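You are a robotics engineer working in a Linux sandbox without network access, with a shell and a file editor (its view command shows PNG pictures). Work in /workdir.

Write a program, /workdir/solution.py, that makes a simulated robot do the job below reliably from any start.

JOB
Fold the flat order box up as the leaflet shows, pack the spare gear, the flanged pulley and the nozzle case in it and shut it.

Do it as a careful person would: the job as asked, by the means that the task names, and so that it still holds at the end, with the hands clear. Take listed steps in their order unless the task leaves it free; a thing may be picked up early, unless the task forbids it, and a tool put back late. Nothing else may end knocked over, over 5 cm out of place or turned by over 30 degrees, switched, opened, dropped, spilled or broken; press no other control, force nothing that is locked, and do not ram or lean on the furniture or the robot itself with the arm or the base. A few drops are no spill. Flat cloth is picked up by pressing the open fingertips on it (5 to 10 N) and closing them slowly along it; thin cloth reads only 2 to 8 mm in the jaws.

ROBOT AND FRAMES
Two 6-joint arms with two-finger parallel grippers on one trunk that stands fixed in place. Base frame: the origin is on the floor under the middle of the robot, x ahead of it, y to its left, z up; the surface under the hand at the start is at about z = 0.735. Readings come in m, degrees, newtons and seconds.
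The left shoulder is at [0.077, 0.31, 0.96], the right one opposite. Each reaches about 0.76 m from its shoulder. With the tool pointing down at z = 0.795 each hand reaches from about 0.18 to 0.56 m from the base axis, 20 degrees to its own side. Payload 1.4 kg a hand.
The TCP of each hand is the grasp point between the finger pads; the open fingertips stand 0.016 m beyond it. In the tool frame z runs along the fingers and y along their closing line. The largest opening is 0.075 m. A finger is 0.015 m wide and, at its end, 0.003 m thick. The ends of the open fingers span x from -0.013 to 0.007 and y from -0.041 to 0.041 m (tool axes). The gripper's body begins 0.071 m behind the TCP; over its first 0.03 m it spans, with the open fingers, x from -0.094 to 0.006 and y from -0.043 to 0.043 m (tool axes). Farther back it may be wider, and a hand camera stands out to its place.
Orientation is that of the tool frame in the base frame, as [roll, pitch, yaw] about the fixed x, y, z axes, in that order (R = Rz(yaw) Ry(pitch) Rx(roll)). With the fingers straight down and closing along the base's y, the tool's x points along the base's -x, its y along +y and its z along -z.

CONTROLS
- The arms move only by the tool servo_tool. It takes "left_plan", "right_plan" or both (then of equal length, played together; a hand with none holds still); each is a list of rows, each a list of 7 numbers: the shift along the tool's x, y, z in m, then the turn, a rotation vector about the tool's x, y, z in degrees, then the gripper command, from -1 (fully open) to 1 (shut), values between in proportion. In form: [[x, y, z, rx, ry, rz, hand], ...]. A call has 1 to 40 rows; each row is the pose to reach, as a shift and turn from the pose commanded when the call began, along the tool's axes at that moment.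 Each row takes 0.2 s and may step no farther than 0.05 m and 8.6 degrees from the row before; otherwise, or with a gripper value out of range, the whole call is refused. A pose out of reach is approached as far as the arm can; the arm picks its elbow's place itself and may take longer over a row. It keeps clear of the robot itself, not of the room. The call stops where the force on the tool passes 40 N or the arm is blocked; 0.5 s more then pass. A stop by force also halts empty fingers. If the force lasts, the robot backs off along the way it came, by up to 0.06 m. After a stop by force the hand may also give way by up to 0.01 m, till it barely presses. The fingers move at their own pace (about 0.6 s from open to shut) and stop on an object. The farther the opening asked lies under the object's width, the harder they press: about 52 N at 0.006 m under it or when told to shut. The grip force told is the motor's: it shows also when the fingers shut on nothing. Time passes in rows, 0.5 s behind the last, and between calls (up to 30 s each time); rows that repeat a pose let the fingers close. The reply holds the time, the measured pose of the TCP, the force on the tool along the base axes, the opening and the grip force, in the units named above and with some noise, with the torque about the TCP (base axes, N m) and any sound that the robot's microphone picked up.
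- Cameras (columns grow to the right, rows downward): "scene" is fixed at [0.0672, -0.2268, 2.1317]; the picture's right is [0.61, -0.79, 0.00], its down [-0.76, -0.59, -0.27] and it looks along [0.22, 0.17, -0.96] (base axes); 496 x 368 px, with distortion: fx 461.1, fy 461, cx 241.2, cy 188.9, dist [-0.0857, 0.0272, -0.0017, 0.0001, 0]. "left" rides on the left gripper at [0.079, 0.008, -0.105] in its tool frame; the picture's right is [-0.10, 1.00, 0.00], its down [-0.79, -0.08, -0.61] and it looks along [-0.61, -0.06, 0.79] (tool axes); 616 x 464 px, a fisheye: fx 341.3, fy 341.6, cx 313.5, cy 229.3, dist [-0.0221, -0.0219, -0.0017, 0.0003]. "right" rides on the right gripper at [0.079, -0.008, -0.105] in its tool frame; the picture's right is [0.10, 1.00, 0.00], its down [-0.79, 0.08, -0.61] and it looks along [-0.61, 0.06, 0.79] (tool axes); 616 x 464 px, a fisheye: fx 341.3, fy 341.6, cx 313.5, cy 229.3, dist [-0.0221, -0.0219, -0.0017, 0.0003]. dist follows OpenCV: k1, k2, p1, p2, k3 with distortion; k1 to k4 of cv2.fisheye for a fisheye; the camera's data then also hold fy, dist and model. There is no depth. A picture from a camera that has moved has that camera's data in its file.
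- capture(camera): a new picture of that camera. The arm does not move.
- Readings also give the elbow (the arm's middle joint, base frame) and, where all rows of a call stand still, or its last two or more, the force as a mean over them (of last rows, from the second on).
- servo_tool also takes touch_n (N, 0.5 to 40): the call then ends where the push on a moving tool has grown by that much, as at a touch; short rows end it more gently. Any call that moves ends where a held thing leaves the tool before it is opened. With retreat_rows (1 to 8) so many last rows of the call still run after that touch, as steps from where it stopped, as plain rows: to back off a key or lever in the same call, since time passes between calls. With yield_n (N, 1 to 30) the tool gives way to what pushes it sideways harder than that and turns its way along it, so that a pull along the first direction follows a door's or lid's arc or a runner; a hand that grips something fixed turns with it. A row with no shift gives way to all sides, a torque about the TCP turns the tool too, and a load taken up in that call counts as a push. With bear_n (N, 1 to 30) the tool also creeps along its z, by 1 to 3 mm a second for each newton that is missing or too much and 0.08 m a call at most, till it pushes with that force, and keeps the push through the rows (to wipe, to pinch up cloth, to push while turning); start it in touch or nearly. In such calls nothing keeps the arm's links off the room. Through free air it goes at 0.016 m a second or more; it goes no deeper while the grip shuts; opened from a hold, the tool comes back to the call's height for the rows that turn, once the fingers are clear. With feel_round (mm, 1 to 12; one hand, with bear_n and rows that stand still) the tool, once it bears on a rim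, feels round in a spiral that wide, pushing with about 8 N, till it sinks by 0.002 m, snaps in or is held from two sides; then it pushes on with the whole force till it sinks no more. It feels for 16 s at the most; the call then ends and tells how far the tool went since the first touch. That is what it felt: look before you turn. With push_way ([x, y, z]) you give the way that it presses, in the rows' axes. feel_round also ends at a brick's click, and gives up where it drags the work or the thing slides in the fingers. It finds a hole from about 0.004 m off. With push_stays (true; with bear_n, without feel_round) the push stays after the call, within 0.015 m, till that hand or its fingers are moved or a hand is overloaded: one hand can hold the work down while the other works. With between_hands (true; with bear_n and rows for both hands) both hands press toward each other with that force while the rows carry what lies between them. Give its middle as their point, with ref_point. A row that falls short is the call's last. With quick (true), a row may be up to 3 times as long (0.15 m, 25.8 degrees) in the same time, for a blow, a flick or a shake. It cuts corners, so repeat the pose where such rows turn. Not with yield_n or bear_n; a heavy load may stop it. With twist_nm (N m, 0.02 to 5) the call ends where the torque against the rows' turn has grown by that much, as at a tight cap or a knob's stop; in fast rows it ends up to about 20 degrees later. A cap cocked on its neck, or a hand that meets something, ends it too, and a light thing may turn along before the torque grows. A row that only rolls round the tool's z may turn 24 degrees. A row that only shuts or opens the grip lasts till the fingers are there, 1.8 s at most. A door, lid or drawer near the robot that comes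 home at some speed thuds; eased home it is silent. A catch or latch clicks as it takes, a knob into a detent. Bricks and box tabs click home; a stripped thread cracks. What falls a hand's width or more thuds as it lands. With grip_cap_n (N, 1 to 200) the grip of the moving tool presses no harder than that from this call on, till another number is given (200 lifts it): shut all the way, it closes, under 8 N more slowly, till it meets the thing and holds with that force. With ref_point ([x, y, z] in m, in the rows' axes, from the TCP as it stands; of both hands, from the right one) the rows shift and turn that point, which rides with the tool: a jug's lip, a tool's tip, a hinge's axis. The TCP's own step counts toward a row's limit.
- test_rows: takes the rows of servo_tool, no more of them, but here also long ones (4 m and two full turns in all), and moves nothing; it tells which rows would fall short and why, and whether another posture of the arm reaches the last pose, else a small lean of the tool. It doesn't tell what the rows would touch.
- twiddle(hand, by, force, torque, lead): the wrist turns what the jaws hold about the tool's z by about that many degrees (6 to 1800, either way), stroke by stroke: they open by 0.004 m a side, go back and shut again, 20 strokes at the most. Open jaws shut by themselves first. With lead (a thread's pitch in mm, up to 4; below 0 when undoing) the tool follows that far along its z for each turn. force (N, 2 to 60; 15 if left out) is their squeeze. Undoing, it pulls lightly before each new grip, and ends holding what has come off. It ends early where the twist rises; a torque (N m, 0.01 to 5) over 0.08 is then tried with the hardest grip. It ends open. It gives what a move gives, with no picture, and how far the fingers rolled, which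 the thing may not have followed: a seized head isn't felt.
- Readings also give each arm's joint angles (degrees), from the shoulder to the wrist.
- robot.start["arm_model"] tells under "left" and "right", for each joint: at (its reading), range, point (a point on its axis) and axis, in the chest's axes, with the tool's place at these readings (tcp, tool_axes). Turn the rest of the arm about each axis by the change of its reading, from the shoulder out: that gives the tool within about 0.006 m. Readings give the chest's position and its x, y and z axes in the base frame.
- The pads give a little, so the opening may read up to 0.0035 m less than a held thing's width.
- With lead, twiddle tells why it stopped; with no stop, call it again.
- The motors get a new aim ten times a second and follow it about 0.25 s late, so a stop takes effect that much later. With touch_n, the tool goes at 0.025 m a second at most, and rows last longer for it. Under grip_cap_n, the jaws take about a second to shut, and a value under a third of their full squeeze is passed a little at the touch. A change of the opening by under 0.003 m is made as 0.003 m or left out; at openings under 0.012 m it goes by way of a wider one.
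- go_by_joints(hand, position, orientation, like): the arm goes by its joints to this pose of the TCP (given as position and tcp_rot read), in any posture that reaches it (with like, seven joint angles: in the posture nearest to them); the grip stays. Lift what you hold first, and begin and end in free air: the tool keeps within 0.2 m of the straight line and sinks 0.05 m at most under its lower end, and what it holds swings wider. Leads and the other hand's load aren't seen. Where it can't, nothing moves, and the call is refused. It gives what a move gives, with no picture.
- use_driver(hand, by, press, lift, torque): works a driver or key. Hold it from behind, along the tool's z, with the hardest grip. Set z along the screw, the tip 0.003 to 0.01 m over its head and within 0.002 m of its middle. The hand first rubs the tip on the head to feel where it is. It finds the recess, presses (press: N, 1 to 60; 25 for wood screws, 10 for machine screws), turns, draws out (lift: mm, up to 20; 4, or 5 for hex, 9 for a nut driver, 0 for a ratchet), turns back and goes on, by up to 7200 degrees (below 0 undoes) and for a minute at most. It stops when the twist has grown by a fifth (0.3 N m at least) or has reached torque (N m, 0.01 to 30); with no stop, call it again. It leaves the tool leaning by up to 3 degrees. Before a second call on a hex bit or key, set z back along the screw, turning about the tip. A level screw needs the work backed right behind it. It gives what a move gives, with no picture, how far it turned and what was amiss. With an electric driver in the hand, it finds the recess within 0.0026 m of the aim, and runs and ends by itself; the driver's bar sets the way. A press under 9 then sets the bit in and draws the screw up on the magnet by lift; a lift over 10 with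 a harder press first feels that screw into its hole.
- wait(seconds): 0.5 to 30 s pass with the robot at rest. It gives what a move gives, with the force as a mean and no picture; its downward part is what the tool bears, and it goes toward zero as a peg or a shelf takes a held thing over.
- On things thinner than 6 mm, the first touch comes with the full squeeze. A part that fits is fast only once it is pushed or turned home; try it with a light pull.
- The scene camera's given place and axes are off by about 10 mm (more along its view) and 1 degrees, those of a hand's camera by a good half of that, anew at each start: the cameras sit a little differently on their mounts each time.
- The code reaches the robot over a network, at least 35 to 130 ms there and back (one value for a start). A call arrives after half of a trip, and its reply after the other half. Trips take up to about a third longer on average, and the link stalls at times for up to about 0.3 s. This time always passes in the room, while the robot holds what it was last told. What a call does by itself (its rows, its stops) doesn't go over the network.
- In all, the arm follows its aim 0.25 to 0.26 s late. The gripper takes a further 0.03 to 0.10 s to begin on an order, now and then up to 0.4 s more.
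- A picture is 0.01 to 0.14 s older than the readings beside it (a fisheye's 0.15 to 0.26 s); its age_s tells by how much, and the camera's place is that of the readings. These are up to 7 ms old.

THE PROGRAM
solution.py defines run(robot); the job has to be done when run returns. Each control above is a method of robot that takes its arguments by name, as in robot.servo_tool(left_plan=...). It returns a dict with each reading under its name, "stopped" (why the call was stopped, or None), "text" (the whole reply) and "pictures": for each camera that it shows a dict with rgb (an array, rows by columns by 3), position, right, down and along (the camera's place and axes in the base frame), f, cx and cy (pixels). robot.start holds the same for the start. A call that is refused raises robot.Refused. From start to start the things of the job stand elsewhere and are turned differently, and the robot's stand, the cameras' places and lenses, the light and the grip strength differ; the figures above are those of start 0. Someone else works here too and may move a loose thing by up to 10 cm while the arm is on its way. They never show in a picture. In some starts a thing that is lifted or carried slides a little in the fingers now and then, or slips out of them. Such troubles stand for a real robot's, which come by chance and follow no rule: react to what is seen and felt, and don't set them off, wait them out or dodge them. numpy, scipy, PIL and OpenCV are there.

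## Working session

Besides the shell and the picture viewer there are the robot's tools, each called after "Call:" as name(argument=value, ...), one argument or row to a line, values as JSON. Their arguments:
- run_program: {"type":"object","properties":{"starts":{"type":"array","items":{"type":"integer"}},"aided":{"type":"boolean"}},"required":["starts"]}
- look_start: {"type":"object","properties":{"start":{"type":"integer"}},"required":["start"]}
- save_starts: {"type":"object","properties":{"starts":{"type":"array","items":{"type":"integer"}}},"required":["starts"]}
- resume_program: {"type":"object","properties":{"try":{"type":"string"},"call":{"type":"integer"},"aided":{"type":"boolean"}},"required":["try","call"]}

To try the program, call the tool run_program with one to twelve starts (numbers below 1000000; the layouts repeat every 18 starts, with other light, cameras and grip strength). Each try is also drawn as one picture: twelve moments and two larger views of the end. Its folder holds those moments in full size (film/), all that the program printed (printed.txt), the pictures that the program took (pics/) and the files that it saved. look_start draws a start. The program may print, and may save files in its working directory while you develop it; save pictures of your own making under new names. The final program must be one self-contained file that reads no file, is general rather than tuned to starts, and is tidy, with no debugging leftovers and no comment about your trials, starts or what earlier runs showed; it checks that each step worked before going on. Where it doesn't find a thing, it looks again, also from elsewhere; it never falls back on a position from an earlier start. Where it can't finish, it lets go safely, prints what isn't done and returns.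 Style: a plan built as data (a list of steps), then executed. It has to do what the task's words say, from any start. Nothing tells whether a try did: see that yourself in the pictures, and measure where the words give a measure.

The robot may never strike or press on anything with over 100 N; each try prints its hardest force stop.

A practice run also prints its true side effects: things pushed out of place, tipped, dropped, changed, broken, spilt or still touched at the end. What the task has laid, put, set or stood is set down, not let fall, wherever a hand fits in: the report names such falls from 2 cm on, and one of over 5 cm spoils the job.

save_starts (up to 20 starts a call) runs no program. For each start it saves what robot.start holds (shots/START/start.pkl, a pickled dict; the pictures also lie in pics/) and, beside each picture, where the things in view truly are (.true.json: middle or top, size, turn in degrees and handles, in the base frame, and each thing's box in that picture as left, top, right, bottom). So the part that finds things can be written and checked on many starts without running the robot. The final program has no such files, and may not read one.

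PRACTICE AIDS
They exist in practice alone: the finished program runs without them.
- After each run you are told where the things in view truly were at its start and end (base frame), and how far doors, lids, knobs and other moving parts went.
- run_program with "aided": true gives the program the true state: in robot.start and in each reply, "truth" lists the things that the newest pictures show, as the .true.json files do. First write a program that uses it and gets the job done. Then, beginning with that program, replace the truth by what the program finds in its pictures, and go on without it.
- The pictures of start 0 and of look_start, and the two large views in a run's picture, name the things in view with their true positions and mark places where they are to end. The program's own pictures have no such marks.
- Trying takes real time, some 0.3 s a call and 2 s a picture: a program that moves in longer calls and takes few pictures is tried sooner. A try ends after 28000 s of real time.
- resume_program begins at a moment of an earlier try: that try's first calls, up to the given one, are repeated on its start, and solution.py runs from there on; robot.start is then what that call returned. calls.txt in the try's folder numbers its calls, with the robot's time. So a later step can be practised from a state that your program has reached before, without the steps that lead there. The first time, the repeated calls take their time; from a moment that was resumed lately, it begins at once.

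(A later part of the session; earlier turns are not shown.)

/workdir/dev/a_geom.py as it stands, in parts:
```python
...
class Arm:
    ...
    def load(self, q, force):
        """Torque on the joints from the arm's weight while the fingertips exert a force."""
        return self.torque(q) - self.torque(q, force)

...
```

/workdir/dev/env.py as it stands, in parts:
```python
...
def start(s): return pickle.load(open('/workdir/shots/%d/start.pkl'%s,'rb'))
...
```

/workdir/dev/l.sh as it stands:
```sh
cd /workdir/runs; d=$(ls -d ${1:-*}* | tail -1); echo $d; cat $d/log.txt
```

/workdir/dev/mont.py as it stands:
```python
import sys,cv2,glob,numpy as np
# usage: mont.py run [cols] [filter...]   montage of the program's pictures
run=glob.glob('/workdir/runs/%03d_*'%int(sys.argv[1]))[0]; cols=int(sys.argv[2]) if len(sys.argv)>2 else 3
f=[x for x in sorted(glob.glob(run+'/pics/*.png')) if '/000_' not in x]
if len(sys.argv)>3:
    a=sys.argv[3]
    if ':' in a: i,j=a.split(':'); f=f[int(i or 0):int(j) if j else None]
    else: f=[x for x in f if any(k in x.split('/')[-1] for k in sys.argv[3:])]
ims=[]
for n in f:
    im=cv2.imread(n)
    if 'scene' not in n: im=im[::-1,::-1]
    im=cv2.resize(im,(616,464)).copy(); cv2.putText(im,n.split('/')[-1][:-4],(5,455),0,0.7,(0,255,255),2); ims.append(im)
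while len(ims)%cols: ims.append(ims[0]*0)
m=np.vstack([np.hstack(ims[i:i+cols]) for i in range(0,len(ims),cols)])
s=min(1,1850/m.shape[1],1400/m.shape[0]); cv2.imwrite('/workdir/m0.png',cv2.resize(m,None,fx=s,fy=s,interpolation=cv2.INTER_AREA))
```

```bash
cd /workdir; cat dev/fit0.py; echo -----; cat dev/kfit.py; echo -----; cat dev/cal3.py; echo ------; cat dev/cam.py; echo -----; cat dev/tips.py
```

```text
import sys,glob; sys.path.insert(0,'/workdir/dev')
from cam import *
from kin import *
from scipy.optimize import least_squares
from scipy.ndimage import gaussian_filter1d
np.set_printoptions(precision=4,suppress=True,linewidth=200)
def mir(L): return L+[[(-x,y) for x,y in l][::-1] for l in L]
CREASE=[[(-.088,y),(.088,y)] for y in (-.0765,.0765,.1245)]+[[(-.08,.2665),(.08,.2665)]]+mir([[(.0915,-.07),(.0915,.07)],[(.098,-.073),(.136,-.073)],[(.098,.0735),(.136,.0735)],[(.087,.135),(.087,.255)]])
OUT=[[(-.032,-.1777),(.032,-.1777)],[(.068,.305),(-.068,.305)]]+mir([[(.036,-.1815),(.066,-.1815)],[(.07,-.1777),(.085,-.1777)],[(.0867,-.175),(.089,-.137)],[(.097,-.1324),(.128,-.1324),(.1382,-.113),(.1382,-.075)],[(.1394,-.072),(.1394,.072)],[(.1373,.076),(.1373,.110),(.1265,.1295),(.105,.1295)],[(.107,.144),(.117,.159),(.1256,.175),(.1256,.244),(.089,.2578)],[(.0805,.268),(.0705,.303)]])
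def samples(L,step):
    P=[];T=[]
    for l in L:
        for a,b in zip(l[:-1],l[1:]):
            a,b=np.array(a),np.array(b); d=np.linalg.norm(b-a); n=max(1,int(round(d/step)))
            for k in range(n): P.append(a+(b-a)*(k+.5)/n); T.append((b-a)/d)
    P=np.array(P);T=np.array(T)
    return np.c_[P,np.full(len(P),.003)],np.c_[T,0*T[:,0]],np.c_[T[:,1],-T[:,0],0*T[:,0]]
def feats(c):
    L=np.log(cv2.GaussianBlur(c['rgb'].astype(np.float32),(0,0),0.7)+3)
    ch=L[...,0]-L[...,2]; g=L.mean(-1)
    ref=np.percentile(ch[ch>0.3],50) if (ch>0.3).any() else 1
    ok=cv2.erode(((ch>0.45*ref)&(L[...,1]-L[...,2]>0.12)).astype(np.uint8),np.ones((3,3)))
    return np.dstack([ch,g,ok]).astype(np.float32)
def withpose(c,p,R):
    d=dict(c); d['position']=p; d['right'],d['down'],d['along']=R.T; return d
def match(c,F,P,T,N,kind,rng,half=0.004):
    st=max(rng/24,0.0004); s=np.arange(-rng-0.005,rng+0.005+1e-9,st); t=np.linspace(-half,half,5)
    Q=P[:,None,None]+s[None,:,None,None]*N[:,None,None]+t[None,None,:,None]*T[:,None,None]
    uv=project(c,Q).astype(np.float32).reshape(len(P),-1,2)
    V=cv2.remap(F,uv[...,0],uv[...,1],cv2.INTER_LINEAR).reshape(len(P),len(s),5,3)
    ok=V[...,2].min(2)>0.99; V=V.mean(2)
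    if kind=='out': r=gaussian_filter1d(V[...,0],max(0.001/st,1),1,order=1)*max(0.001/st,1)*2.5; thr=0.04
    else: r=gaussian_filter1d(V[...,1],0.0015/st,1,order=2)*(0.0015/st)**2*3; thr=0.025
    k=int(0.003/st)+1; ok=cv2.erode(ok.astype(np.uint8),np.ones((1,2*k+1)))>0
    r=r*ok; w=(np.abs(s)<=rng)*np.exp(-0.5*(s/rng)**2)
    i=np.clip((r*w).argmax(1),1,len(s)-2); a=np.arange(len(P)); r0,r1,r2=r[a,i-1],r[a,i],r[a,i+1]
    good=(r1>thr)&(r1>=r0)&(r1>=r2)&(r0>0)&(r2>0)
    off=s[i]+st*0.5*(r0-r2)/np.minimum(r0-2*r1+r2,-1e-9)
    return good,off,ok[:,len(s)//2]
def fit(c,F,p,R,ranges=(0.03,0.02,0.012,0.007,0.004,0.003),model=None,prior=(0.02,0.08)):
    S=model or [('out',samples(OUT,0.008)),('cr',samples(CREASE,0.008))]
    p0,R0=p,R
    for rng in ranges:
        cc=withpose(c,p,R); A=[];U=[];Nn=[];vis=0
        for kind,(P,T,N) in S:
            if kind=='cr' and rng>0.025: continue
            g,off,v=match(cc,F,P,T,N,kind,rng); vis+=v.sum()
            Q=P[g]+N[g]*off[g,None]; u=project(cc,Q); t=project(cc,Q+T[g]*1e-4)-u; t/=np.linalg.norm(t,axis=1)[:,None]
            A.append(P[g]);U.append(u);Nn.append(np.c_[t[:,1],-t[:,0]])
        A,U,Nn=map(np.vstack,(A,U,Nn))
        def res(x):
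            RR=Rot.from_rotvec(x[3:]).as_matrix()@R
            return np.r_[((project(withpose(c,p+x[:3],RR),A)-U)*Nn).sum(1),(p+x[:3]-p0)/prior[0]*sc,Rot.from_matrix(RR@R0.T).as_rotvec()/prior[1]*sc]
        sc=max(0.7,rng*300)
        o=least_squares(res,np.zeros(6),loss='cauchy',f_scale=sc,x_scale=[.01]*3+[.03]*3)
        p,R=p+o.x[:3],Rot.from_rotvec(o.x[3:]).as_matrix()@R
    r=o.fun[:-6]
    return p,R,dict(n=len(r),vis=vis,inl=int((np.abs(r)<1.5).sum()),med=float(np.median(np.abs(r))) if len(r) else 9,A=A,U=U,N=Nn,H=o.jac.T@o.jac)
def boxpose(T):
    T={t['name'][15:]:t for t in T if t['name'].startswith('flat order box')}
    loc={'':(0,0),'right side':(.1155,0),'left side':(-.1155,0),'front wall':(0,-.1005),'back wall':(0,.1005),'lid':(0,.1953),'inner wall':(0,-.1548),'lid flap':(0,.2866),'wall top':(0,-.1278)}
    A=np.array([v for k,v in loc.items() if k in T]);B=np.array([T[k]['centre'][:2] for k in loc if k in T])
    a=A@[1,1j];b=B@[1,1j]; r=((b-b.mean())*np.conj(a-a.mean())).sum(); r/=abs(r); c=b.mean()-r*a.mean()
    return np.array([c.real,c.imag,0.735]),np.degrees(np.angle(r))
def data(run):
    log=pickle.load(open(run+'/log.pkl','rb')); files=[x for x in sorted(glob.glob(run+'/pics/*.png')) if '/000_' not in x]
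    sn=[e for e in log if e[0]=='snap']; assert len(sn)==len(files)
    T={}
    for e in sn:
        for t in e[3]['truth']: T[t['name']]=t
    return sn,files,boxpose(T.values())
if __name__=='__main__':
  for run in sorted(glob.glob('/workdir/runs/012_*')):
    sn,files,(c0,yaw)=data(run); B=rod([0,0,1],np.radians(yaw)); out=[]; print(run,c0,yaw)
    for e,f in zip(sn,files):
        if e[1]=='scene': continue
        c=load(f); F=feats(c); Rc=Rot.from_matrix(np.array([c['right'],c['down'],c['along']]).T).as_matrix()
        pn,Rn=B.T@(c['position']-c0),B.T@Rc
        p,R,i=fit(c,F,pn,Rn)
        out.append((e[1],f,p,R,i))
        print(e[1][0],f[-13:-10],i['vis'],i['n'],i['inl'],'%.2f'%i['med'],np.round(Rn.T@(p-pn)*1e3,1),np.round(Rot.from_matrix(Rn.T@R).as_rotvec(degrees=True),1))
    pickle.dump(out,open(run+'/fits.pkl','wb'))
-----
from fit0 import *
MASS=[(1,0.5,1.5),(2,0.5,1.0)]
def grav(a,q):
    p,R,P,Ax=a.fk(q,True)
    pts=[(1,(P[1]+P[2])/2,1.47),(2,(P[2]+P[3])/2,0.98),(3,P[4],0.47),(4,P[5],0.40),(5,p+R@[-0.035,0,-0.10],0.6)]
    return np.array([sum(Ax[j]@np.cross(c-P[j],[0,0,-9.81*m]) for k,c,m in pts if k>=j) for j in range(6)])
def loadrun(run,h):
    st=pickle.load(open('/workdir/shots/%s/start.pkl'%run.split('start')[-1],'rb')); a=Arm(st,h)
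    sn,files,(c0,yaw)=data(run); B=rod([0,0,1],np.radians(yaw)); fits={x[1]:x for x in pickle.load(open(run+'/fits.pkl','rb'))}
    log=pickle.load(open(run+'/log.pkl','rb')); mv=[e for i,e in enumerate(log[:-1]) if log[i+1][0]=='snap']
    D=[]; qprev=None
    for e,f,m in zip(sn,files,mv):
        if e[1]!=h: continue
        r=e[2]; c=load(f); _,_,p,R,i=fits[f]
        pm=np.array(r[h+'_position']); Rm=Rot.from_euler('xyz',r[h+'_tcp_rot'],degrees=True).as_matrix()
        Rc=Rot.from_matrix(np.array([c['right'],c['down'],c['along']]).T).as_matrix()
        c00=st['pictures'][h]; R00=Rot.from_euler('xyz',st[h+'_tcp_rot'],degrees=True).as_matrix(); mR=R00.T@Rot.from_matrix(np.array([c00['right'],c00['down'],c00['along']]).T).as_matrix(); mp=R00.T@(c00['position']-st[h+'_position']); Rm=Rc@mR.T; pm=c['position']-Rm@mp
        q,_=a.ik(pm,Rm,np.array(r[h+'_joint angles'])[IDX]); qc,_=a.ik(*m[1],q)
        if qprev is None: qprev=a.at
        if i['inl']>80: D.append(dict(q=q,qc=qc,dq=q-qprev,g=grav(a,q),mp=Rm.T@(c['position']-pm),mR=Rm.T@Rc,p=c0+B@p,R=B@R,c=c,i=i,f=f,w=r[h+'_gripper_width']))
        qprev=q
    return a,D,c0,B
if __name__=='__main__':
  for run in sorted(glob.glob('/workdir/runs/012_*')):
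   for h in ('right','left'):
    a,D,c0,B=loadrun(run,h); mp=np.median([d['mp'] for d in D],0); mR=Rot.from_matrix([d['mR'] for d in D]).mean().as_matrix()
    print(run[-7:],h,len(D),mp,np.std([d['mp'] for d in D],0))
    for mode in ('off','off+flex','off+flex+lash','off+flex+lash+dir','off+flex+lash+base','off+flex+lash+gain'):
        def model(x,d):
            q=d['q']+x[:6]
            if 'flex' in mode: q=q+x[12:18]*d['g']
            if 'lash' in mode: q=q+x[18:24]*np.tanh(d['g']/0.05)
            if 'dir' in mode: q=q-x[24:30]*np.sign(d['dq'])
            if 'gain' in mode: q=q+x[24:30]*(d['q']-[30,40,90,20,90,0])/57.3
            p,R=a.fk(q); p,R=p+R@(mp+x[6:9]*1e-3),R@mR@Rot.from_rotvec(x[9:12],degrees=True).as_matrix()
            if 'base' in mode: Q=Rot.from_rotvec(x[27:30],degrees=True).as_matrix(); p,R=Q@(p-a.pt[0])+a.pt[0]+x[24:27]*1e-3,Q@R
            return p,R
        def errs(x):
            E=[]
            for d in D:
                p,R=model(x,d); tip=d['p']+d['R']@(mR.T@([0,0,0.016]-mp)); tm=p+R@(mR.T@([0,0,0.016]-mp))
                E.append(np.r_[(tm-tip)*1e3,Rot.from_matrix(R@d['R'].T).as_rotvec(degrees=True)])
            return np.array(E)
        sig=np.r_[[3]*6,[5]*3,[1]*3,[1]*6,[1]*6,[3]*6]
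        o=least_squares(lambda x:np.r_[(errs(x)*[1,1,1,4,4,4]).ravel()/0.7,x/sig],np.zeros(30),loss='soft_l1')
        print('  %-20s'%mode,'rms',errs(o.x).std(0).round(2),'off',o.x[:6].round(1),'cam',o.x[6:12].round(1)); 
        if 'flex' in mode: print(' '*22,'flex',o.x[12:18].round(2),'lash',o.x[18:24].round(2),'x',o.x[24:].round(2))
-----
# offline calibration of a start from its 012 run -> dev/cal_S.pkl
import sys; sys.path.insert(0,'/workdir/dev')
import kfit, glob, pickle
from a_geom import *
from scipy.optimize import least_squares
np.set_printoptions(precision=2,suppress=True,linewidth=200)
def tips(pic,arm,img):
    L=np.log(cv2.GaussianBlur(img.astype(np.float32),(0,0),0.6)+3); ch=L[...,0]-L[...,2]; out=[]
    mp,mR=arm.true_mount(ERROR_MEAN)
    for s in (1,-1):
        u=project(pic,(np.array([0.0045,s*0.0395,0])-mp)@mR).round().astype(int)
        w=cv2.resize(ch[u[1]-35:u[1]+55,u[0]-45:u[0]+45],None,fx=4,fy=4,interpolation=cv2.INTER_CUBIC)
        lo,hi=np.percentile(w,5),np.percentile(w,60); m=(w<(lo+hi)/2).astype(np.uint8)
        n,lab,st,_=cv2.connectedComponentsWithStats(m); k=1+st[1:,4].argmax(); yy,xx=np.nonzero(lab==k)
        top=yy.min(); sel=yy<top+8
        out.append([(xx[sel].mean()+.5)/4-.5+u[0]-45,(top+1)/4-.5+u[1]-35])
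    return np.array(out)
for run in sorted(glob.glob('/workdir/runs/012_*')):
    S=run.split('start')[-1]; st=pickle.load(open('/workdir/shots/%s/start.pkl'%S,'rb')); cal={}
    for h in HANDS:
        a0,D,c0,B=kfit.loadrun(run,h); arm=Arm(st,h); pic=st['pictures'][h]
        U=np.array([tips(pic,arm,d['c']['rgb']) for d in D if d['w']>0.07]); u=np.median(U,0)
        for d in D:
            p,R=lens_pose(d['c']); Rm=R@arm.mount[1].T; d['q']=arm.solve(p-Rm@arm.mount[0],Rm,d['q'])[0]; d['g']=arm.torque(d['q'])
        def errs(e):
            mp,mR=arm.true_mount(e); E=[]
            for d in D:
                t,R=arm.true_pose(d['q'],e,d['g']); Rt=d['R']@mR.T
                E.append(np.r_[(t-(d['p']-Rt@mp))*1e3,to_vector(R@Rt.T)])
            return np.array(E)
        def tres(e):
            mp,mR=arm.true_mount(e); return (project(pic,(np.array([[0.0045,0.0395,0],[0.0045,-0.0395,0]])-mp)@mR)-u).ravel()
        for wt in (0,2):
            o=least_squares(lambda e:np.r_[(errs(e)*[1,1,1,3,3,3]).ravel(),(e-ERROR_MEAN)/ERROR_SPREAD,tres(e)*wt],ERROR_MEAN,loss='soft_l1')
            print(S,h,wt,errs(o.x).std(0),'zero',o.x[ZERO],'lens',o.x[LENS_SHIFT],o.x[LENS_TURN],tres(o.x),np.median(np.abs(U-u),0).ravel() if wt else '')
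        cal[h]=o.x
    pickle.dump(cal,open('/workdir/dev/cal_%s.pkl'%S,'wb'))
------
import numpy as np, cv2, json
def load(path):
    c=json.load(open(path.replace('.png','.json'))); c={k:(np.array(v) if isinstance(v,list) else v) for k,v in c.items()}
    c['rgb']=cv2.imread(path)[:,:,::-1].copy(); return c
def project(c,P):
    Q=(np.asarray(P)-c['position'])@np.array([c['right'],c['down'],c['along']]).T
    k=c['dist']
    if c['model']=='fisheye':
        r=np.hypot(Q[...,0],Q[...,1])+1e-12; t=np.arctan2(r,Q[...,2]); t2=t*t
        s=t*(1+t2*(k[0]+t2*(k[1]+t2*(k[2]+t2*k[3]))))/r
        x,y=Q[...,0]*s,Q[...,1]*s
    else:
        a,b=Q[...,0]/Q[...,2],Q[...,1]/Q[...,2]; r2=a*a+b*b
        g=1+r2*(k[0]+r2*(k[1]+r2*k[4]))
        x=a*g+2*k[2]*a*b+k[3]*(r2+2*a*a); y=b*g+k[2]*(r2+2*b*b)+2*k[3]*a*b
    return np.stack([c['f']*x+c['cx'],c['fy']*y+c['cy']],-1)
def ortho(c,o,yaw,xr,yr,z,res):
    xs=np.arange(xr[0],xr[1],res); ys=np.arange(yr[0],yr[1],res)
    Y,X=np.meshgrid(ys,xs); a=np.radians(yaw)
    P=np.stack([o[0]+X*np.cos(a)-Y*np.sin(a),o[1]+X*np.sin(a)+Y*np.cos(a),X*0+z],-1)
    uv=project(c,P).astype(np.float32)
    return cv2.remap(c['rgb'],uv[...,0],uv[...,1],cv2.INTER_CUBIC)
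-----
from fit0 import *
def rays(c,uv):
    x=(uv[...,0]-c['cx'])/c['f']; y=(uv[...,1]-c['cy'])/c['fy']; td=np.hypot(x,y)+1e-12; t=td.copy(); k=c['dist']
    for _ in range(8): t2=t*t; t=td/(1+t2*(k[0]+t2*(k[1]+t2*(k[2]+t2*k[3]))))
    return np.stack([x/td*np.sin(t),y/td*np.sin(t),np.cos(t)],-1)
def toolcam(st,h):
    c=st['pictures'][h]; R0=Rot.from_euler('xyz',st[h+'_tcp_rot'],degrees=True).as_matrix()
    return withpose(c,R0.T@(c['position']-st[h+'_position']),R0.T@Rot.from_matrix(np.array([c['right'],c['down'],c['along']]).T).as_matrix())
if __name__=='__main__':
  rows=[]
  for h in ('right','left'):
    ims=[]
    for s in range(18):
        st=pickle.load(open('/workdir/shots/%d/start.pkl'%s,'rb')); c=toolcam(st,h)
        if s<4: print(h,s,c['position'],c['along'],c['f'],c['cx'],c['cy'])
        uv=project(c,np.array([[0.007,.0375,.016],[0.007,.041,.016],[-.008,.0375,.016],[0,.0375,0]]))
        u0=np.round(uv[0]).astype(int)-[30,25]; im=cv2.resize(c['rgb'][u0[1]:u0[1]+70,u0[0]:u0[0]+60,::-1],None,fx=2.5,fy=2.5,interpolation=cv2.INTER_CUBIC)
        im=np.clip(im*1.4,0,255).astype(np.uint8)
        for p,col in zip(uv,[(0,0,255),(0,0,255),(0,255,0),(255,0,0)]): cv2.circle(im,tuple(np.round((p-u0+.5)*2.5).astype(int).tolist()),2,col,-1)
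        ims.append(im)
    rows+=[np.hstack(ims[:9]),np.hstack(ims[9:])]
  cv2.imwrite('/workdir/m0.png',np.vstack(rows))
```

```bash
cd /workdir; python3 dev/mont.py 65 2 392 409 408 386
```

```text
(no output)
```

View /workdir/m0.png

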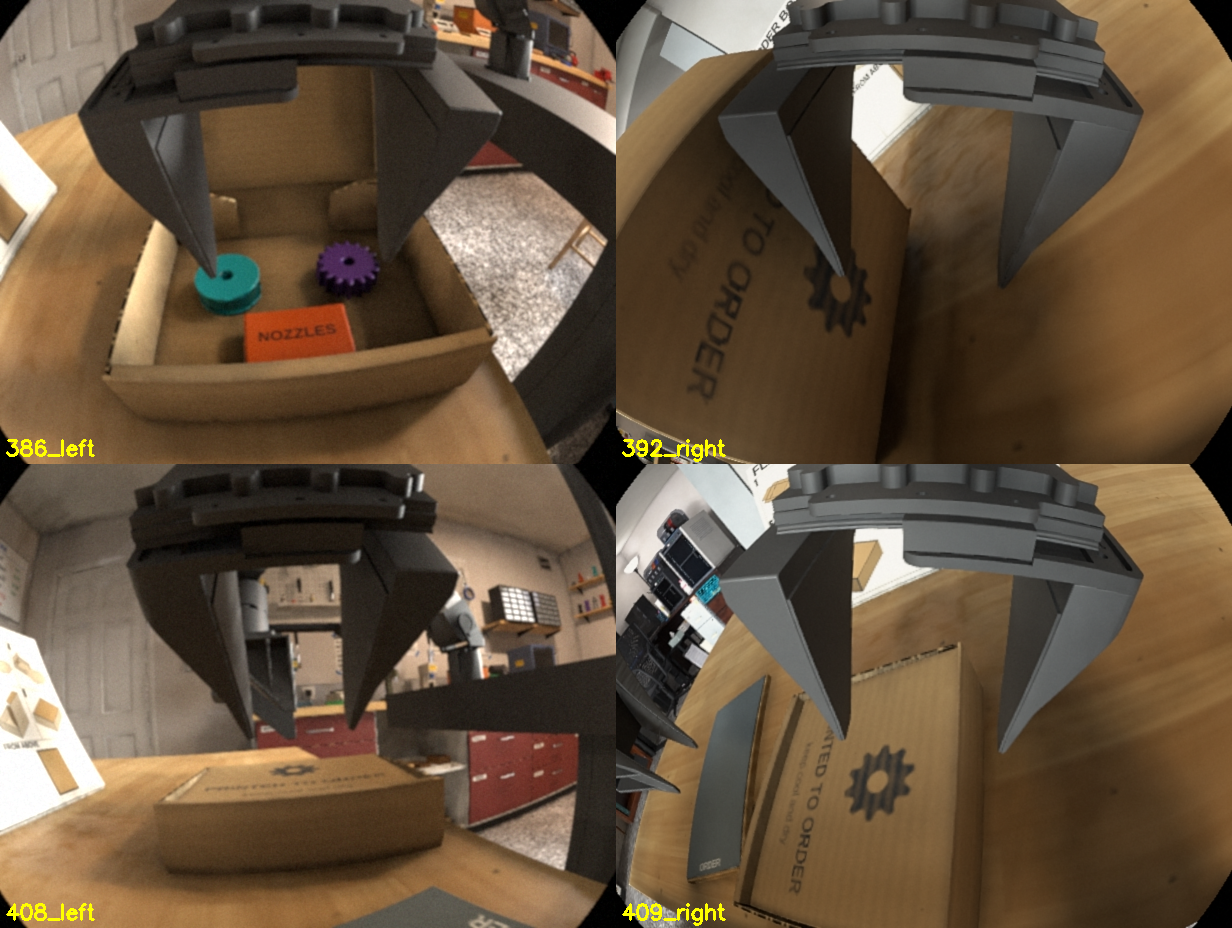

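```bash
cd /workdir/runs; for n in 047 048 049 050 051 052 053 054; do d=$(ls -d ${n}_*); echo "=== $d"; awk '/^def prog/{f=1} f&&!/^RESUME=b/' $d/solution.py | cut -c1-330; grep -h '^#\|TROUBLE\|MARK' $d/log.txt | cut -c1-120 | tr '\n' ';'; echo; done
```

```text
=== 047_start3
def prog(G,L,R):
    G.wait(10); press(G,R,'left side',5,30); press(G,R,'left side',12,0); press(G,R,'left side',22,0);  press(G,R,'left side',22,20); G.mark('fl')

MARK fl call 101;
=== 048_start3
def prog(G,L,R):
    G.snap('scene'); drag(G,R,(0.45,-0.18))
    for k in range(2): pin_rock(G,R,'right side',48); G.wait(0.5)
    fetch(G,R,'right side',(400,-156,195)); G.mark('a')
    pin_rock(G,R,'left side',48); G.wait(0.5); G.mark('b')
    G.travel(R,[0.36,-0.25,0.83],attitude(0),0)
    hold(G,L,'floor',(5,-105),95,48,-90,N=15); G.mark('c')
    push_over(G,R,'right side'); push_over(G,R,'left side'); G.wait(0.5); G.mark('d')
#pin right side 15.310233335195221 -45 0 -1;#pin right side 15.264951787446563 -45 0 -1;#fetch 14.1 0 -15 -1 58.3;MARK a call 29;#pin left side 25.0 0 0 1;TROUBLE a move was stopped: stopped in row 10 (right hand): the arm was blocked (hand on something outside); the command;
=== 049_start3
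def prog(G,L,R):
    G.snap('scene'); drag(G,R,(0.45,-0.18))
    for k in range(2): pin_rock(G,R,'right side',48); G.wait(0.5)
    k=hold_pose(moved(G.box,400,-156,195),'floor',(5,-105),95,48,-90); fetch(G,R,'right side',(400,-156,195),others=L.arm.hull(L.arm.posture(**k)))
    hold(G,L,'floor',(5,-105),95,48,-90,N=15); let_go(G,R); G.mark('a')
    pin_rock(G,R,'left side',48,spots=(0,-25,25)); G.wait(0.5); G.mark('b')
    push_over(G,R,'left side'); push_over(G,R,'right side');  G.wait(0.5); G.mark('d')
#pin right side 15.310233335195221 -45 0 -1;#pin right side 15.11129187209842 -45 0 -1;#fetch 14.1 0 -15 -1 56.8;MARK a call 29;#pin left side 25.0 0 0 1;TROUBLE a move was stopped: stopped in row 10 (right hand): the arm was blocked; the commanded pose is now the measured ;
=== 050_start3
def prog(G,L,R):
    G.wait(0.5)
    pin_rock(G,R,'left side',48,spots=(0,-25,25)); G.wait(0.5); G.mark('b')
    push_over(G,R,'left side'); push_over(G,R,'right side');  G.wait(0.5); G.mark('d')

#pin left side 25.0 0 0 1;TROUBLE a move was stopped: stopped in row 10 (right hand): the arm was blocked; the commanded pose is now the measured ;
=== 051_start3
def prog(G,L,R):
    G.wait(0.5); old=G.move
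    def move(H,*W,**k):
        if G.tag!='rock': return old(H,*W,**k)
        for w in W:
            old(H,w,**k); a,b=H.arm.chain(H.sent),H.arm.chain(H.q); G.say('    lag',I((a[0]-b[0])*1e3),'%.0f mm %.0f deg'%(np.linalg.norm(a[0]-b[0])*1e3,np.linalg.norm(to_vector(a[1].T@b[1]))),I(H.sent-H.q),G.reply['right_ft_force'])
    G.move=move
    pin_rock(G,R,'left side',48,spots=(0,-25,25)); G.wait(0.5); G.mark('b')
    push_over(G,R,'left side'); push_over(G,R,'right side');  G.wait(0.5); G.mark('d')

#pin left side 25.0 0 0 1;TROUBLE a move was stopped: stopped in row 1 (right hand): the arm was blocked; the commanded pose is now the measured o;
=== 052_start3
def prog(G,L,R):
    G.wait(0.5)
    pin_rock(G,R,'left side',48,spots=(0,-25,25)); G.wait(0.5); G.mark('b')
    push_over(G,R,'left side'); push_over(G,R,'right side');  G.wait(0.5); G.mark('d')

#pin left side 25.0 0 0 1;MARK b call 39;#push 16.0 0 10 0 1;#push 20.0 0 -10 0 -1;MARK d call 54;
=== 053_start3
def prog(G,L,R):
    G.wait(0.5); G.move(L,Way(force=[0,0,-14])); press_home(G,R,'left side'); press_home(G,R,'right side',drop=4); G.mark('d'); unhold(G,L); G.wait(0.5)
    hold(G,L,'inner',(-60,-160),50,45)
    fold_ear(G,R,'right front ear',90,0,-1); fold_ear(G,R,'right back ear',90,0,1); fold_ear(G,R,'left back ear',95,-5,1,152)
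    unhold(G,L); hold(G,L,'inner',(68,-160),75,48,45); fold_ear(G,R,'left front ear',93,-7,-1,152); unhold(G,L); G.mark('e')

MARK d call 100;TROUBLE the right hand cannot reach [ 0.5 -0.2  0.8] [  10.   45.   79.   53.   84. -122.];
=== 054_start3
def prog(G,L,R):
    G.wait(0.5); unhold(G,L); G.wait(0.5)
    hold(G,L,'inner',(-60,-160),50,45)
    fold_ear(G,R,'right front ear',90,0,-1); fold_ear(G,R,'right back ear',90,0,1); fold_ear(G,R,'left back ear',93,-5,1,152)
    unhold(G,L); hold(G,L,'inner',(68,-160),75,48,45); fold_ear(G,R,'left front ear',93,-7,-1,152); unhold(G,L)
    G.travel(L,[0.35,0.15,0.88],attitude(-30,20,0),0.0); G.wait(0.5)
    G.mark('e'); pin_rock(G,R,'top',53.2,spots=(-18,18)); G.wait(0.5); G.mark('f')
    G.expect(G.box.bent({'top':7,'inner':7})); hold(G,R,'floor',(0,38),-102,35,N=18,width=0); G.mark('g'); bend(G,L); G.mark('g1'); lift(G,L); G.mark('g2')

MARK e call 136;#pin top 25.0 -18 0 1;MARK f call 144;MARK g call 146;MARK g1 call 158;MARK g2 call 166;
```

```bash
cd /workdir; sh dev/l.sh 049 | cut -c1-150 | head -40; sh dev/l.sh 052 | cut -c1-150;  sh dev/l.sh 053 | cut -c1-130 | grep -v drop | awk 'NR<8 || NR%4==0' | head -30
```

```text
049_start3
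snap scene  @489,-182,736 177 t0
#pin right side 15.310233335195221 -45 0 -1
shut r 102,45,3 e -1,-1,-1 F -0.2,-0.0,-23.3 w68 rs=1 @451,-180,736 178 t0
grip 9.4
rock r 100,45,23 e -5,0,-2 F -4.9,0.2,-13.9 w60 rs=50
grip 0.6
rel r 100,45,65 e 1,0,0 F -0.0,-0.3,-1.7 w75 rs=21 @452,-180,737 178 t0
wait rs=21
#pin right side 15.11129187209842 -45 0 -1
shut r 100,47,3 e -2,-1,-1 F -0.3,-0.2,-23.8 w64 rs=22 @449,-179,736 178 t0
grip 10.4
rock r 95,47,21 e -5,-1,-1 F -4.9,0.1,-13.7 w52 rs=75 @450,-179,736 178 t0
grip 3.4
rel r 95,47,64 e 0,-1,0 F 0.1,-0.8,-3.5 w75 rs=35
wait rs=35
#fetch 14.1 0 -15 -1 56.8
in r 115,1,17 e 0,-1,0 F -0.7,0.4,-1.4 w28 rs=35
pinch r 106,0,25 e 1,-3,-2 F -0.2,0.1,-1.8 w3 rs=55 @451,-180,737 179 t0
carry r 98,-1,30 e 2,-3,-3 F 0.3,-0.1,-2.1 w3 rs=78 @405,-159,738 195 t1
carry r 98,-1,29 e 2,-2,-2 F 0.5,-0.2,-3.2 w3 rs=78 @404,-158,737 195 t1
carry r 98,-1,29 e 2,-2,-2 F 0.7,-0.3,-4.1 w3 rs=78
hold l 6,-102,8 e -2,-2,-4 F -0.6,0.5,-16.1 w0 rs=79 @403,-157,737 195 t0
hold r 102,-3,64 e -4,1,3 F 0.7,-1.3,4.1 w60 rs=45
wait rs=45
MARK a call 29
#pin left side 25.0 0 0 1
shut r -110,-1,4 e 6,1,-3 F -0.5,0.1,-23.7 w65 rs=45 @403,-157,736 195 t0
grip 8.4
rock r -102,-3,23 e 0,0,0 F 0.0,0.0,0.0 w54 rs=45 ls=18 @403,-158,737 195 t0
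   !! ['stopped in row 10 (right hand): the arm was blocked; the commanded pose is now the measured one']
TROUBLE a move was stopped: stopped in row 10 (right hand): the arm was blocked; the commanded pose is now the measured one
snap scene rs=45 ls=18
052_start3
wait rs=45 @403,-157,737 195 t0
#pin left side 25.0 0 0 1
shut r -108,-1,4 e 5,0,-3 F -0.2,0.2,-22.8 w66 rs=45 @404,-157,736 195 t0
grip 11.1
rock r -102,-1,27 e 5,1,-7 F 1.4,-0.4,-12.5 w56 rs=45 ls=13
grip 0.1
rel r -100,-1,64 e -1,1,1 F 0.3,0.1,0.8 w75 rs=45 ls=13
wait rs=45 ls=13
MARK b call 39
#push 16.0 0 10 0 1
push37 -136,-1,19 e 0,0,3 F 4,0,3 w0 | 45 31 -0 0 @404,-158,738 195 t1
push100 -60,-1,39 e -29,0,5 F 0,0,-1 w0 | 45 14 -0 0 @403,-158,737 195 t0
push138 -39,1,20 e -25,-2,12 F 0,0,-1 w0 | 45 14 -0 0
push138 -18,7,8 e -41,-8,19 F 2,0,-10 w0 | 45 14 -0 0 @403,-158,736 195 t0
push138 -108,0,80 e -3,-1,2 F 1,0,2 w0 | 45 14 -0 0
#push 20.0 0 -10 0 -1
push68 115,0,35 e -3,0,1 F -2,0,0 w0 | 66 14 -0 0 @403,-158,737 195 t0
push100 92,0,41 e -3,0,2 F -3,1,3 w0 | 98 14 -0 0 @404,-158,738 195 t1
push138 70,0,31 e -6,-1,1 F -3,0,-2 w0 | 133 14 -0 0 @404,-158,736 195 t0
push138 65,0,27 e -6,0,0 F -6,0,-23 w0 | 143 14 -11 0
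push138 111,0,80 e -2,0,1 F 1,1,3 w0 | 78 14 -2 0 @404,-158,737 195 t0
wait rs=78 rfe=-2 rbe=-2 ls=14
MARK d call 54
053_start3
wait rs=84 rfe=-10 ls=79 lfe=-3 lbe=-3 @402,-154,736 195 t0
 l 6,-103,9 e -1,-3,-4 F -0.2,1.3,-13.9 w0 rs=84 rfe=-10 ls=79 lfe=-3 lbe=-3
over -67,0,29 e 6,0,1 F 4,0,-10 w0 | 84 140 -10 -7
press -68,-1,29 e 11,1,-4 F 4,0,-17 w0 | 84 145 -10 -17
press -68,-1,28 e 11,1,-3 F 4,0,-16 w0 | 84 146 -10 -22
press -67,-1,28 e 11,1,-2 F 4,0,-16 w0 | 84 148 -10 -26
press -67,-1,27 e 11,1,-2 F 4,0,-16 w0 | 84 149 -10 -28
press -67,-1,27 e 11,1,-1 F 4,0,-15 w0 | 84 150 -10 -36
press -66,-1,24 e 9,1,1 F 5,0,-15 w0 | 84 156 -10 -55
over 64,0,28 e -4,0,2 F -4,0,-9 w0 | 143 94 -14 -36
MARK d call 100
wait rs=88 rfe=80 rbe=-15 ls=94 lfe=-36 lbe=-36
snap scene rs=88 rfe=80 rbe=80 lfe=-36
```

```bash
cd /workdir; ls -d runs/012*; for d in runs/0[4-6]*; do echo -n "$(basename $d|cut -c1-3):$(ls $d/pics/*.png | grep -v '/000_' | grep -vc scene) "; done; echo; ls runs/012_start7/pics/*.png | wc -l; python3 - <<'P'
import pickle,json
for s in range(0,18,2):
    st=pickle.load(open('shots/%d/start.pkl'%s,'rb')); T={t['name']:t for t in json.load(open('shots/%d/pics/000_scene.true.json'%s))['things']}
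    print(s,st['chest position'],st['left_position'],st['right_position'],T.get('flat order box',{}).get('centre'),[round(x,2) for x in st['pictures']['scene']['position']], st['pictures']['scene']['rgb'].shape, round(st['pictures']['scene']['f']))
print([k for k in st['pictures']['left'] if k!='rgb'])
P
python3 - <<'P'
import cv2,glob,numpy as np
ims=[]
for s,k in ((7,5),(12,9),(3,20)):
    f=sorted(glob.glob('/workdir/runs/012_start%d/pics/*.png'%s))[k]; im=cv2.imread(f)[::-1,::-1]; ims.append(im)
cv2.imwrite('/workdir/m0.png',np.hstack(ims))
P
```

```text
runs/012_start12
runs/012_start3
runs/012_start7
040:1 041:0 042:1 043:1 044:1 045:1 046:1 047:0 048:0 049:0 050:0 051:0 052:0 053:0 054:0 055:1 056:1 057:1 058:1 059:1 060:1 061:1 062:0 063:0 064:10 065:10 
48
0 [-0.0, -0.0002, 0.9601] [0.2659, 0.4543, 1.0113] [0.3486, -0.1834, 0.9481] [0.456, -0.183, 0.736] [np.float64(0.07), np.float64(-0.23), np.float64(2.13)] (368, 496, 3) 461
2 [0.0001, 0.0, 0.96] [0.3611, 0.1621, 0.949] [0.3734, -0.185, 0.948] [0.485, -0.198, 0.736] [np.float64(0.01), np.float64(-0.19), np.float64(2.05)] (368, 496, 3) 461
4 [-0.0, -0.0001, 0.96] [0.2647, 0.4552, 0.9751] [0.341, -0.1958, 0.9479] [0.455, -0.156, 0.736] [np.float64(0.26), np.float64(-0.19), np.float64(1.8)] (368, 496, 3) 387
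6 [-0.0, 0.0001, 0.9597] [0.2543, 0.4746, 0.9692] [0.3179, -0.1051, 0.9484] [0.477, -0.163, 0.736] [np.float64(0.23), np.float64(-0.06), np.float64(1.83)] (368, 496, 3) 383
8 [-0.0, 0.0001, 0.9601] [0.3081, 0.1219, 0.9491] [0.3099, -0.1256, 0.9483] [0.46, -0.178, 0.736] [np.float64(0.22), np.float64(-0.28), np.float64(1.73)] (368, 496, 3) 369
10 [-0.0, 0.0002, 0.96] [0.2504, 0.4765, 0.9959] [0.3248, -0.0788, 0.9481] [0.48, -0.173, 0.736] [np.float64(-0.51), np.float64(-0.82), np.float64(2.08)] (368, 496, 3) 461
12 [0.0001, -0.0001, 0.9598] [0.2706, 0.4493, 0.9949] [0.3803, -0.2158, 0.9476] [0.458, -0.189, 0.736] [np.float64(-0.02), np.float64(0.48), np.float64(1.66)] (368, 496, 3) 377
14 [0.0001, 0.0, 0.9599] [0.2633, 0.464, 0.9808] [0.3507, -0.1801, 0.9483] [0.471, -0.171, 0.736] [np.float64(0.02), np.float64(0.45), np.float64(1.62)] (368, 496, 3) 338
16 [-0.0, -0.0, 0.96] [0.2656, 0.4556, 1.0155] [0.3061, -0.1337, 1.0139] [0.483, -0.194, 0.736] [np.float64(0.24), np.float64(-0.3), np.float64(1.81)] (368, 496, 3) 360
['position', 'right', 'down', 'along', 'f', 'cx', 'cy', 'fy', 'dist', 'model', 'age_s']ls: cannot access 'runs/047_start3/pics/*.png': No such file or directory
ls: cannot access 'runs/052_start3/pics/*.png': No such file or directory
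ls: cannot access 'runs/054_start3/pics/*.png': No such file or directory
```

View /workdir/m0.png

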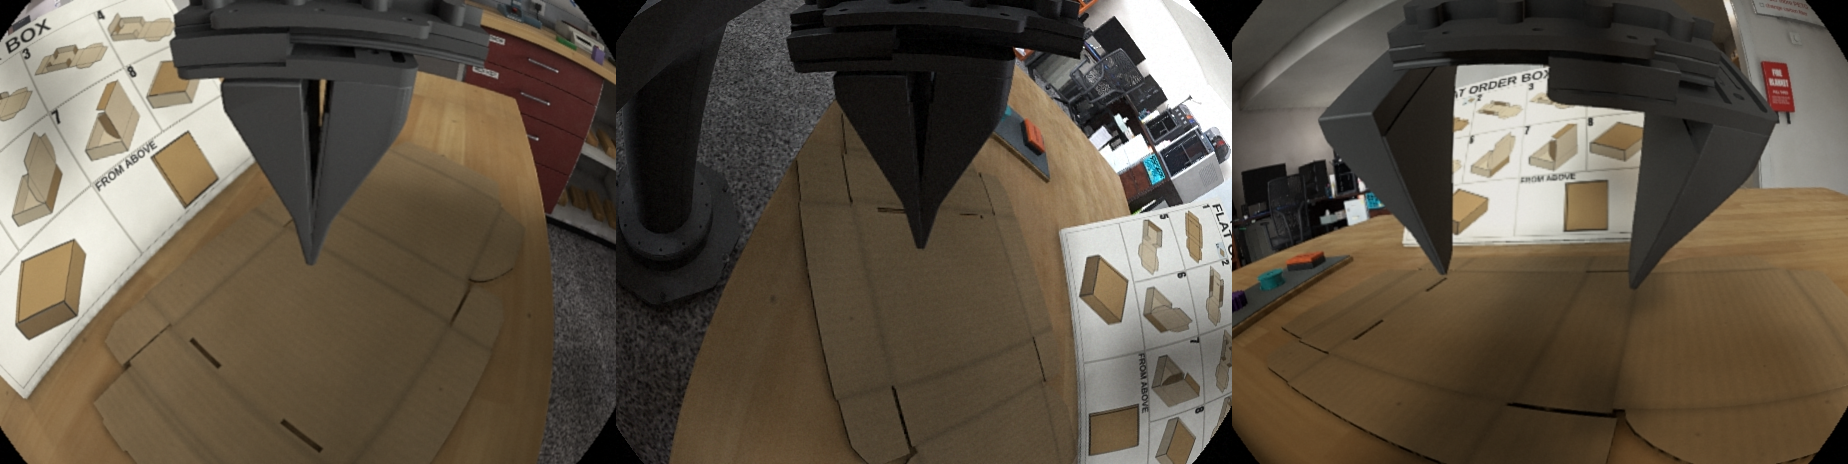

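```bash
cd /workdir/runs; for n in 056 057 058 059 060 061 062 063; do d=$(ls -d ${n}_*); echo "=== $d"; awk '/^def prog/{f=1} f&&!/^RESUME=b/' $d/solution.py | cut -c1-300 | tail -n +2; done; sh ../dev/l.sh 057 | grep -v want | cut -c1-130 | tail -24; sh ../dev/l.sh 058 | cut -c1-130 | head -20
```

```text
=== 056_start3
    G.wait(0.5); roll(G,L); G.mark('h'); G.snap('left')

=== 057_start3
    G.wait(0.5); roll(G,L); G.mark('h'); G.snap('left')

=== 058_start3
    G.wait(0.5); unhold(G,R,0.07); G.travel(R,[0.38,-0.3,0.86],attitude(0,0,0),0); seat(G,L); G.say(G.reply['text']); G.wait(2); G.mark('i'); G.snap('left')

=== 059_start3
    G.wait(0.5); G.expect(G.box); take_wall(G,L); raise_lid(G,L,R); G.mark('j'); turn_tray(G,L,(428,-125,135)); G.wait(0.5)
    fold_wing(G,R,'right wing'); fold_wing(G,R,'left wing'); G.mark('k'); turn_tray(G,L,(400,-140,193)); G.wait(0.5); fold_flap(G,R); G.mark('l'); G.snap('right')

=== 060_start3
    G.wait(0.5); G.expect(G.box); hold_top(G,L,(0,-71),90,50,0,N=12); fold_ear(G,R,'right back ear',90,0,1,160); fold_ear(G,R,'left back ear',90,-5,1,156); unhold(G,L); G.travel(R,np.array([0.4,-0.4,0.9]),R.rot,0.05); G.mark('i2'); take_wall(G,L); raise_lid(G,L,R); G.mark('j'); turn_tray(G,L,(428,-1
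    fold_wing(G,R,'right wing'); fold_wing(G,R,'left wing'); G.mark('k'); turn_tray(G,L,(400,-140,193)); G.wait(0.5); fold_flap(G,R); G.mark('l'); G.snap('right')

=== 061_start3
    G.wait(0.5); G.expect(G.box); take_wall(G,L); raise_lid(G,L,R); G.mark('j'); turn_tray(G,L,(440,-125,135)); G.snap('scene')
    fold_wing(G,R,'right wing'); fold_wing(G,R,'left wing'); G.mark('k'); turn_tray(G,L,(400,-140,193)); G.wait(0.5); fold_flap(G,R); G.mark('l'); G.snap('right')

=== 062_start3
    G.wait(0.5); G.expect(G.box); turn_tray(G,L,(440,-125,130)); G.snap('scene'); nip_wing(G,R,'left wing'); nip_wing(G,R,'right wing'); G.mark('k2'); turn_tray(G,L,(390,-130,190)); G.wait(0.5); G.snap('scene')

=== 063_start3
    G.wait(0.5); G.expect(G.box); turn_tray(G,L,(440,-125,132)); G.move(L,Way(force=[0,0,-10])); G.snap('scene'); nip_wing(G,R,'left wing'); nip_wing(G,R,'right wing'); G.travel(R,np.array([0.33,-0.33,0.98]),attitude(0),0.05); G.mark('k2'); turn_tray(G,L,(390,-130,190)); G.wait(0.5); G.snap('scene')

roll2 0,-81,69 e -1,4,3 F 0,1,0 w48 | 73 80 4 82 83 89 87
roll3 0,-66,59 e 0,3,1 F 0,1,-2 w48 | 87 82 6 86 87 105 99
roll4 1,-52,46 e -1,-3,4 F 0,1,-3 w48 | 90 96 7 90 90 90 90
roll5 2,-53,37 e -2,-2,7 F 0,1,-7 w45 | 90 98 18 90 90 90 90
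roll6 2,-55,28 e -2,-2,9 F 0,1,-7 w42 | 90 98 30 90 90 90 90
roll7 2,-58,22 e -2,-2,8 F 0,1,-3 w37 | 90 98 42 90 90 90 90
roll8 2,-63,21 e -2,-1,4 F 0,1,-4 w27 | 90 98 53 90 90 90 90
roll9 2,-66,21 e -2,-2,-1 F -1,2,-4 w21 | 90 91 68 90 90 90 90
roll10 2,-68,20 e -2,-3,-6 F -1,2,-3 w16 | 90 77 89 90 90 90 90
MARK h0 call 180
squeeze l 1,-69,21 e -1,-2,-7 F -0.7,-0.4,-2.4 w16 rs=89 rfe=90 rbe=80 fw=90 wt=77 iw=91 ls=90 lfe=90 lbe=77
grip 22.4
squeeze l 1,-69,20 e -1,-2,-6 F -0.8,-0.3,-2.7 w16 rs=89 rfe=90 rbe=80 fw=90 wt=77 iw=92 ls=90 lfe=90 lbe=77
grip 15.8
squeeze l 1,-69,20 e -1,-2,-6 F -0.8,-0.3,-2.6 w16 rs=89 rfe=90 rbe=80 fw=89 wt=77 iw=92 ls=90 lfe=90 lbe=77
grip 11.2
squeeze l 1,-69,20 e -1,-2,-6 F -0.9,-0.2,-3.0 w16 rs=89 rfe=90 rbe=80 fw=89 wt=78 iw=90 ls=90 lfe=90 lbe=77
grip 7.0
MARK h1 call 184
squeeze l 0,-72,20 e 0,1,-6 F -0.5,0.1,-0.5 w30 rs=89 rfe=90 rbe=80 fw=90 wt=79 iw=100 ls=90 lfe=90 lbe=77
squeeze l 0,-74,89 e 0,3,5 F 0.0,-0.2,2.7 w30 rs=89 rfe=90 rbe=80 fw=90 wt=80 iw=100 ls=90 lfe=90 lbe=77
wait rs=89 rfe=90 rbe=80 fw=90 wt=80 iw=99 ls=90 lfe=90 lbe=77
MARK h call 187
snap left rs=89 rfe=90 rbe=80 fw=90 wt=80 iw=99 ls=90 lfe=90 lbe=77
058_start3
wait rs=89 rfe=90 rbe=80 fw=90 wt=80 iw=99 ls=90 lfe=90 lbe=77 @400,-158,736 193 t0
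#seat 14.0 180 20 90
seat l -1,-70,55 e 1,-2,-2 F -0.7,-0.0,-11.0 w0 rs=89 rfe=90 rbe=80 fw=90 wt=82 iw=97 ls=90 lfe=90
   !! ['heard: click, click']
seat l -1,-70,56 e 1,-2,-4 F -0.8,-0.1,-18.5 w0 rs=89 rfe=90 rbe=80 fw=90 wt=88 iw=92 ls=90 lfe=90
seat l -1,-70,57 e 1,-2,-4 F -0.8,-0.0,-28.4 w0 rs=89 rfe=90 rbe=80 fw=90 wt=90 iw=89 ls=90 lfe=90
seat l 0,-75,77 e 0,3,6 F 0.2,0.0,1.4 w0 rs=89 rfe=90 rbe=80 fw=89 wt=90 iw=89 ls=90 lfe=90 @400,-158,737 193 t0
time: 452.8
left_position: [0.3767, -0.0853, 0.8307]
left_tcp_rot: [160.2, -0.5, 103.5]
left_ft_force: [-2.9, 3.6, -1.2]
left_wrist_torque: [-0.05, 0.02, 0.03]
left_gripper_width: 0.0
left_grasp_force: 36.9
left_joint angles: [58.4, 65.4, 0.0, 40.6, 68.1, 108.9, -19.2]
left_elbow: [0.196, 0.0792, 1.07]
right_position: [0.3801, -0.2966, 0.876]
right_tcp_rot: [178.3, 1.3, 175.2]
right_ft_force: [-0.3, 0.4, -0.9]
```

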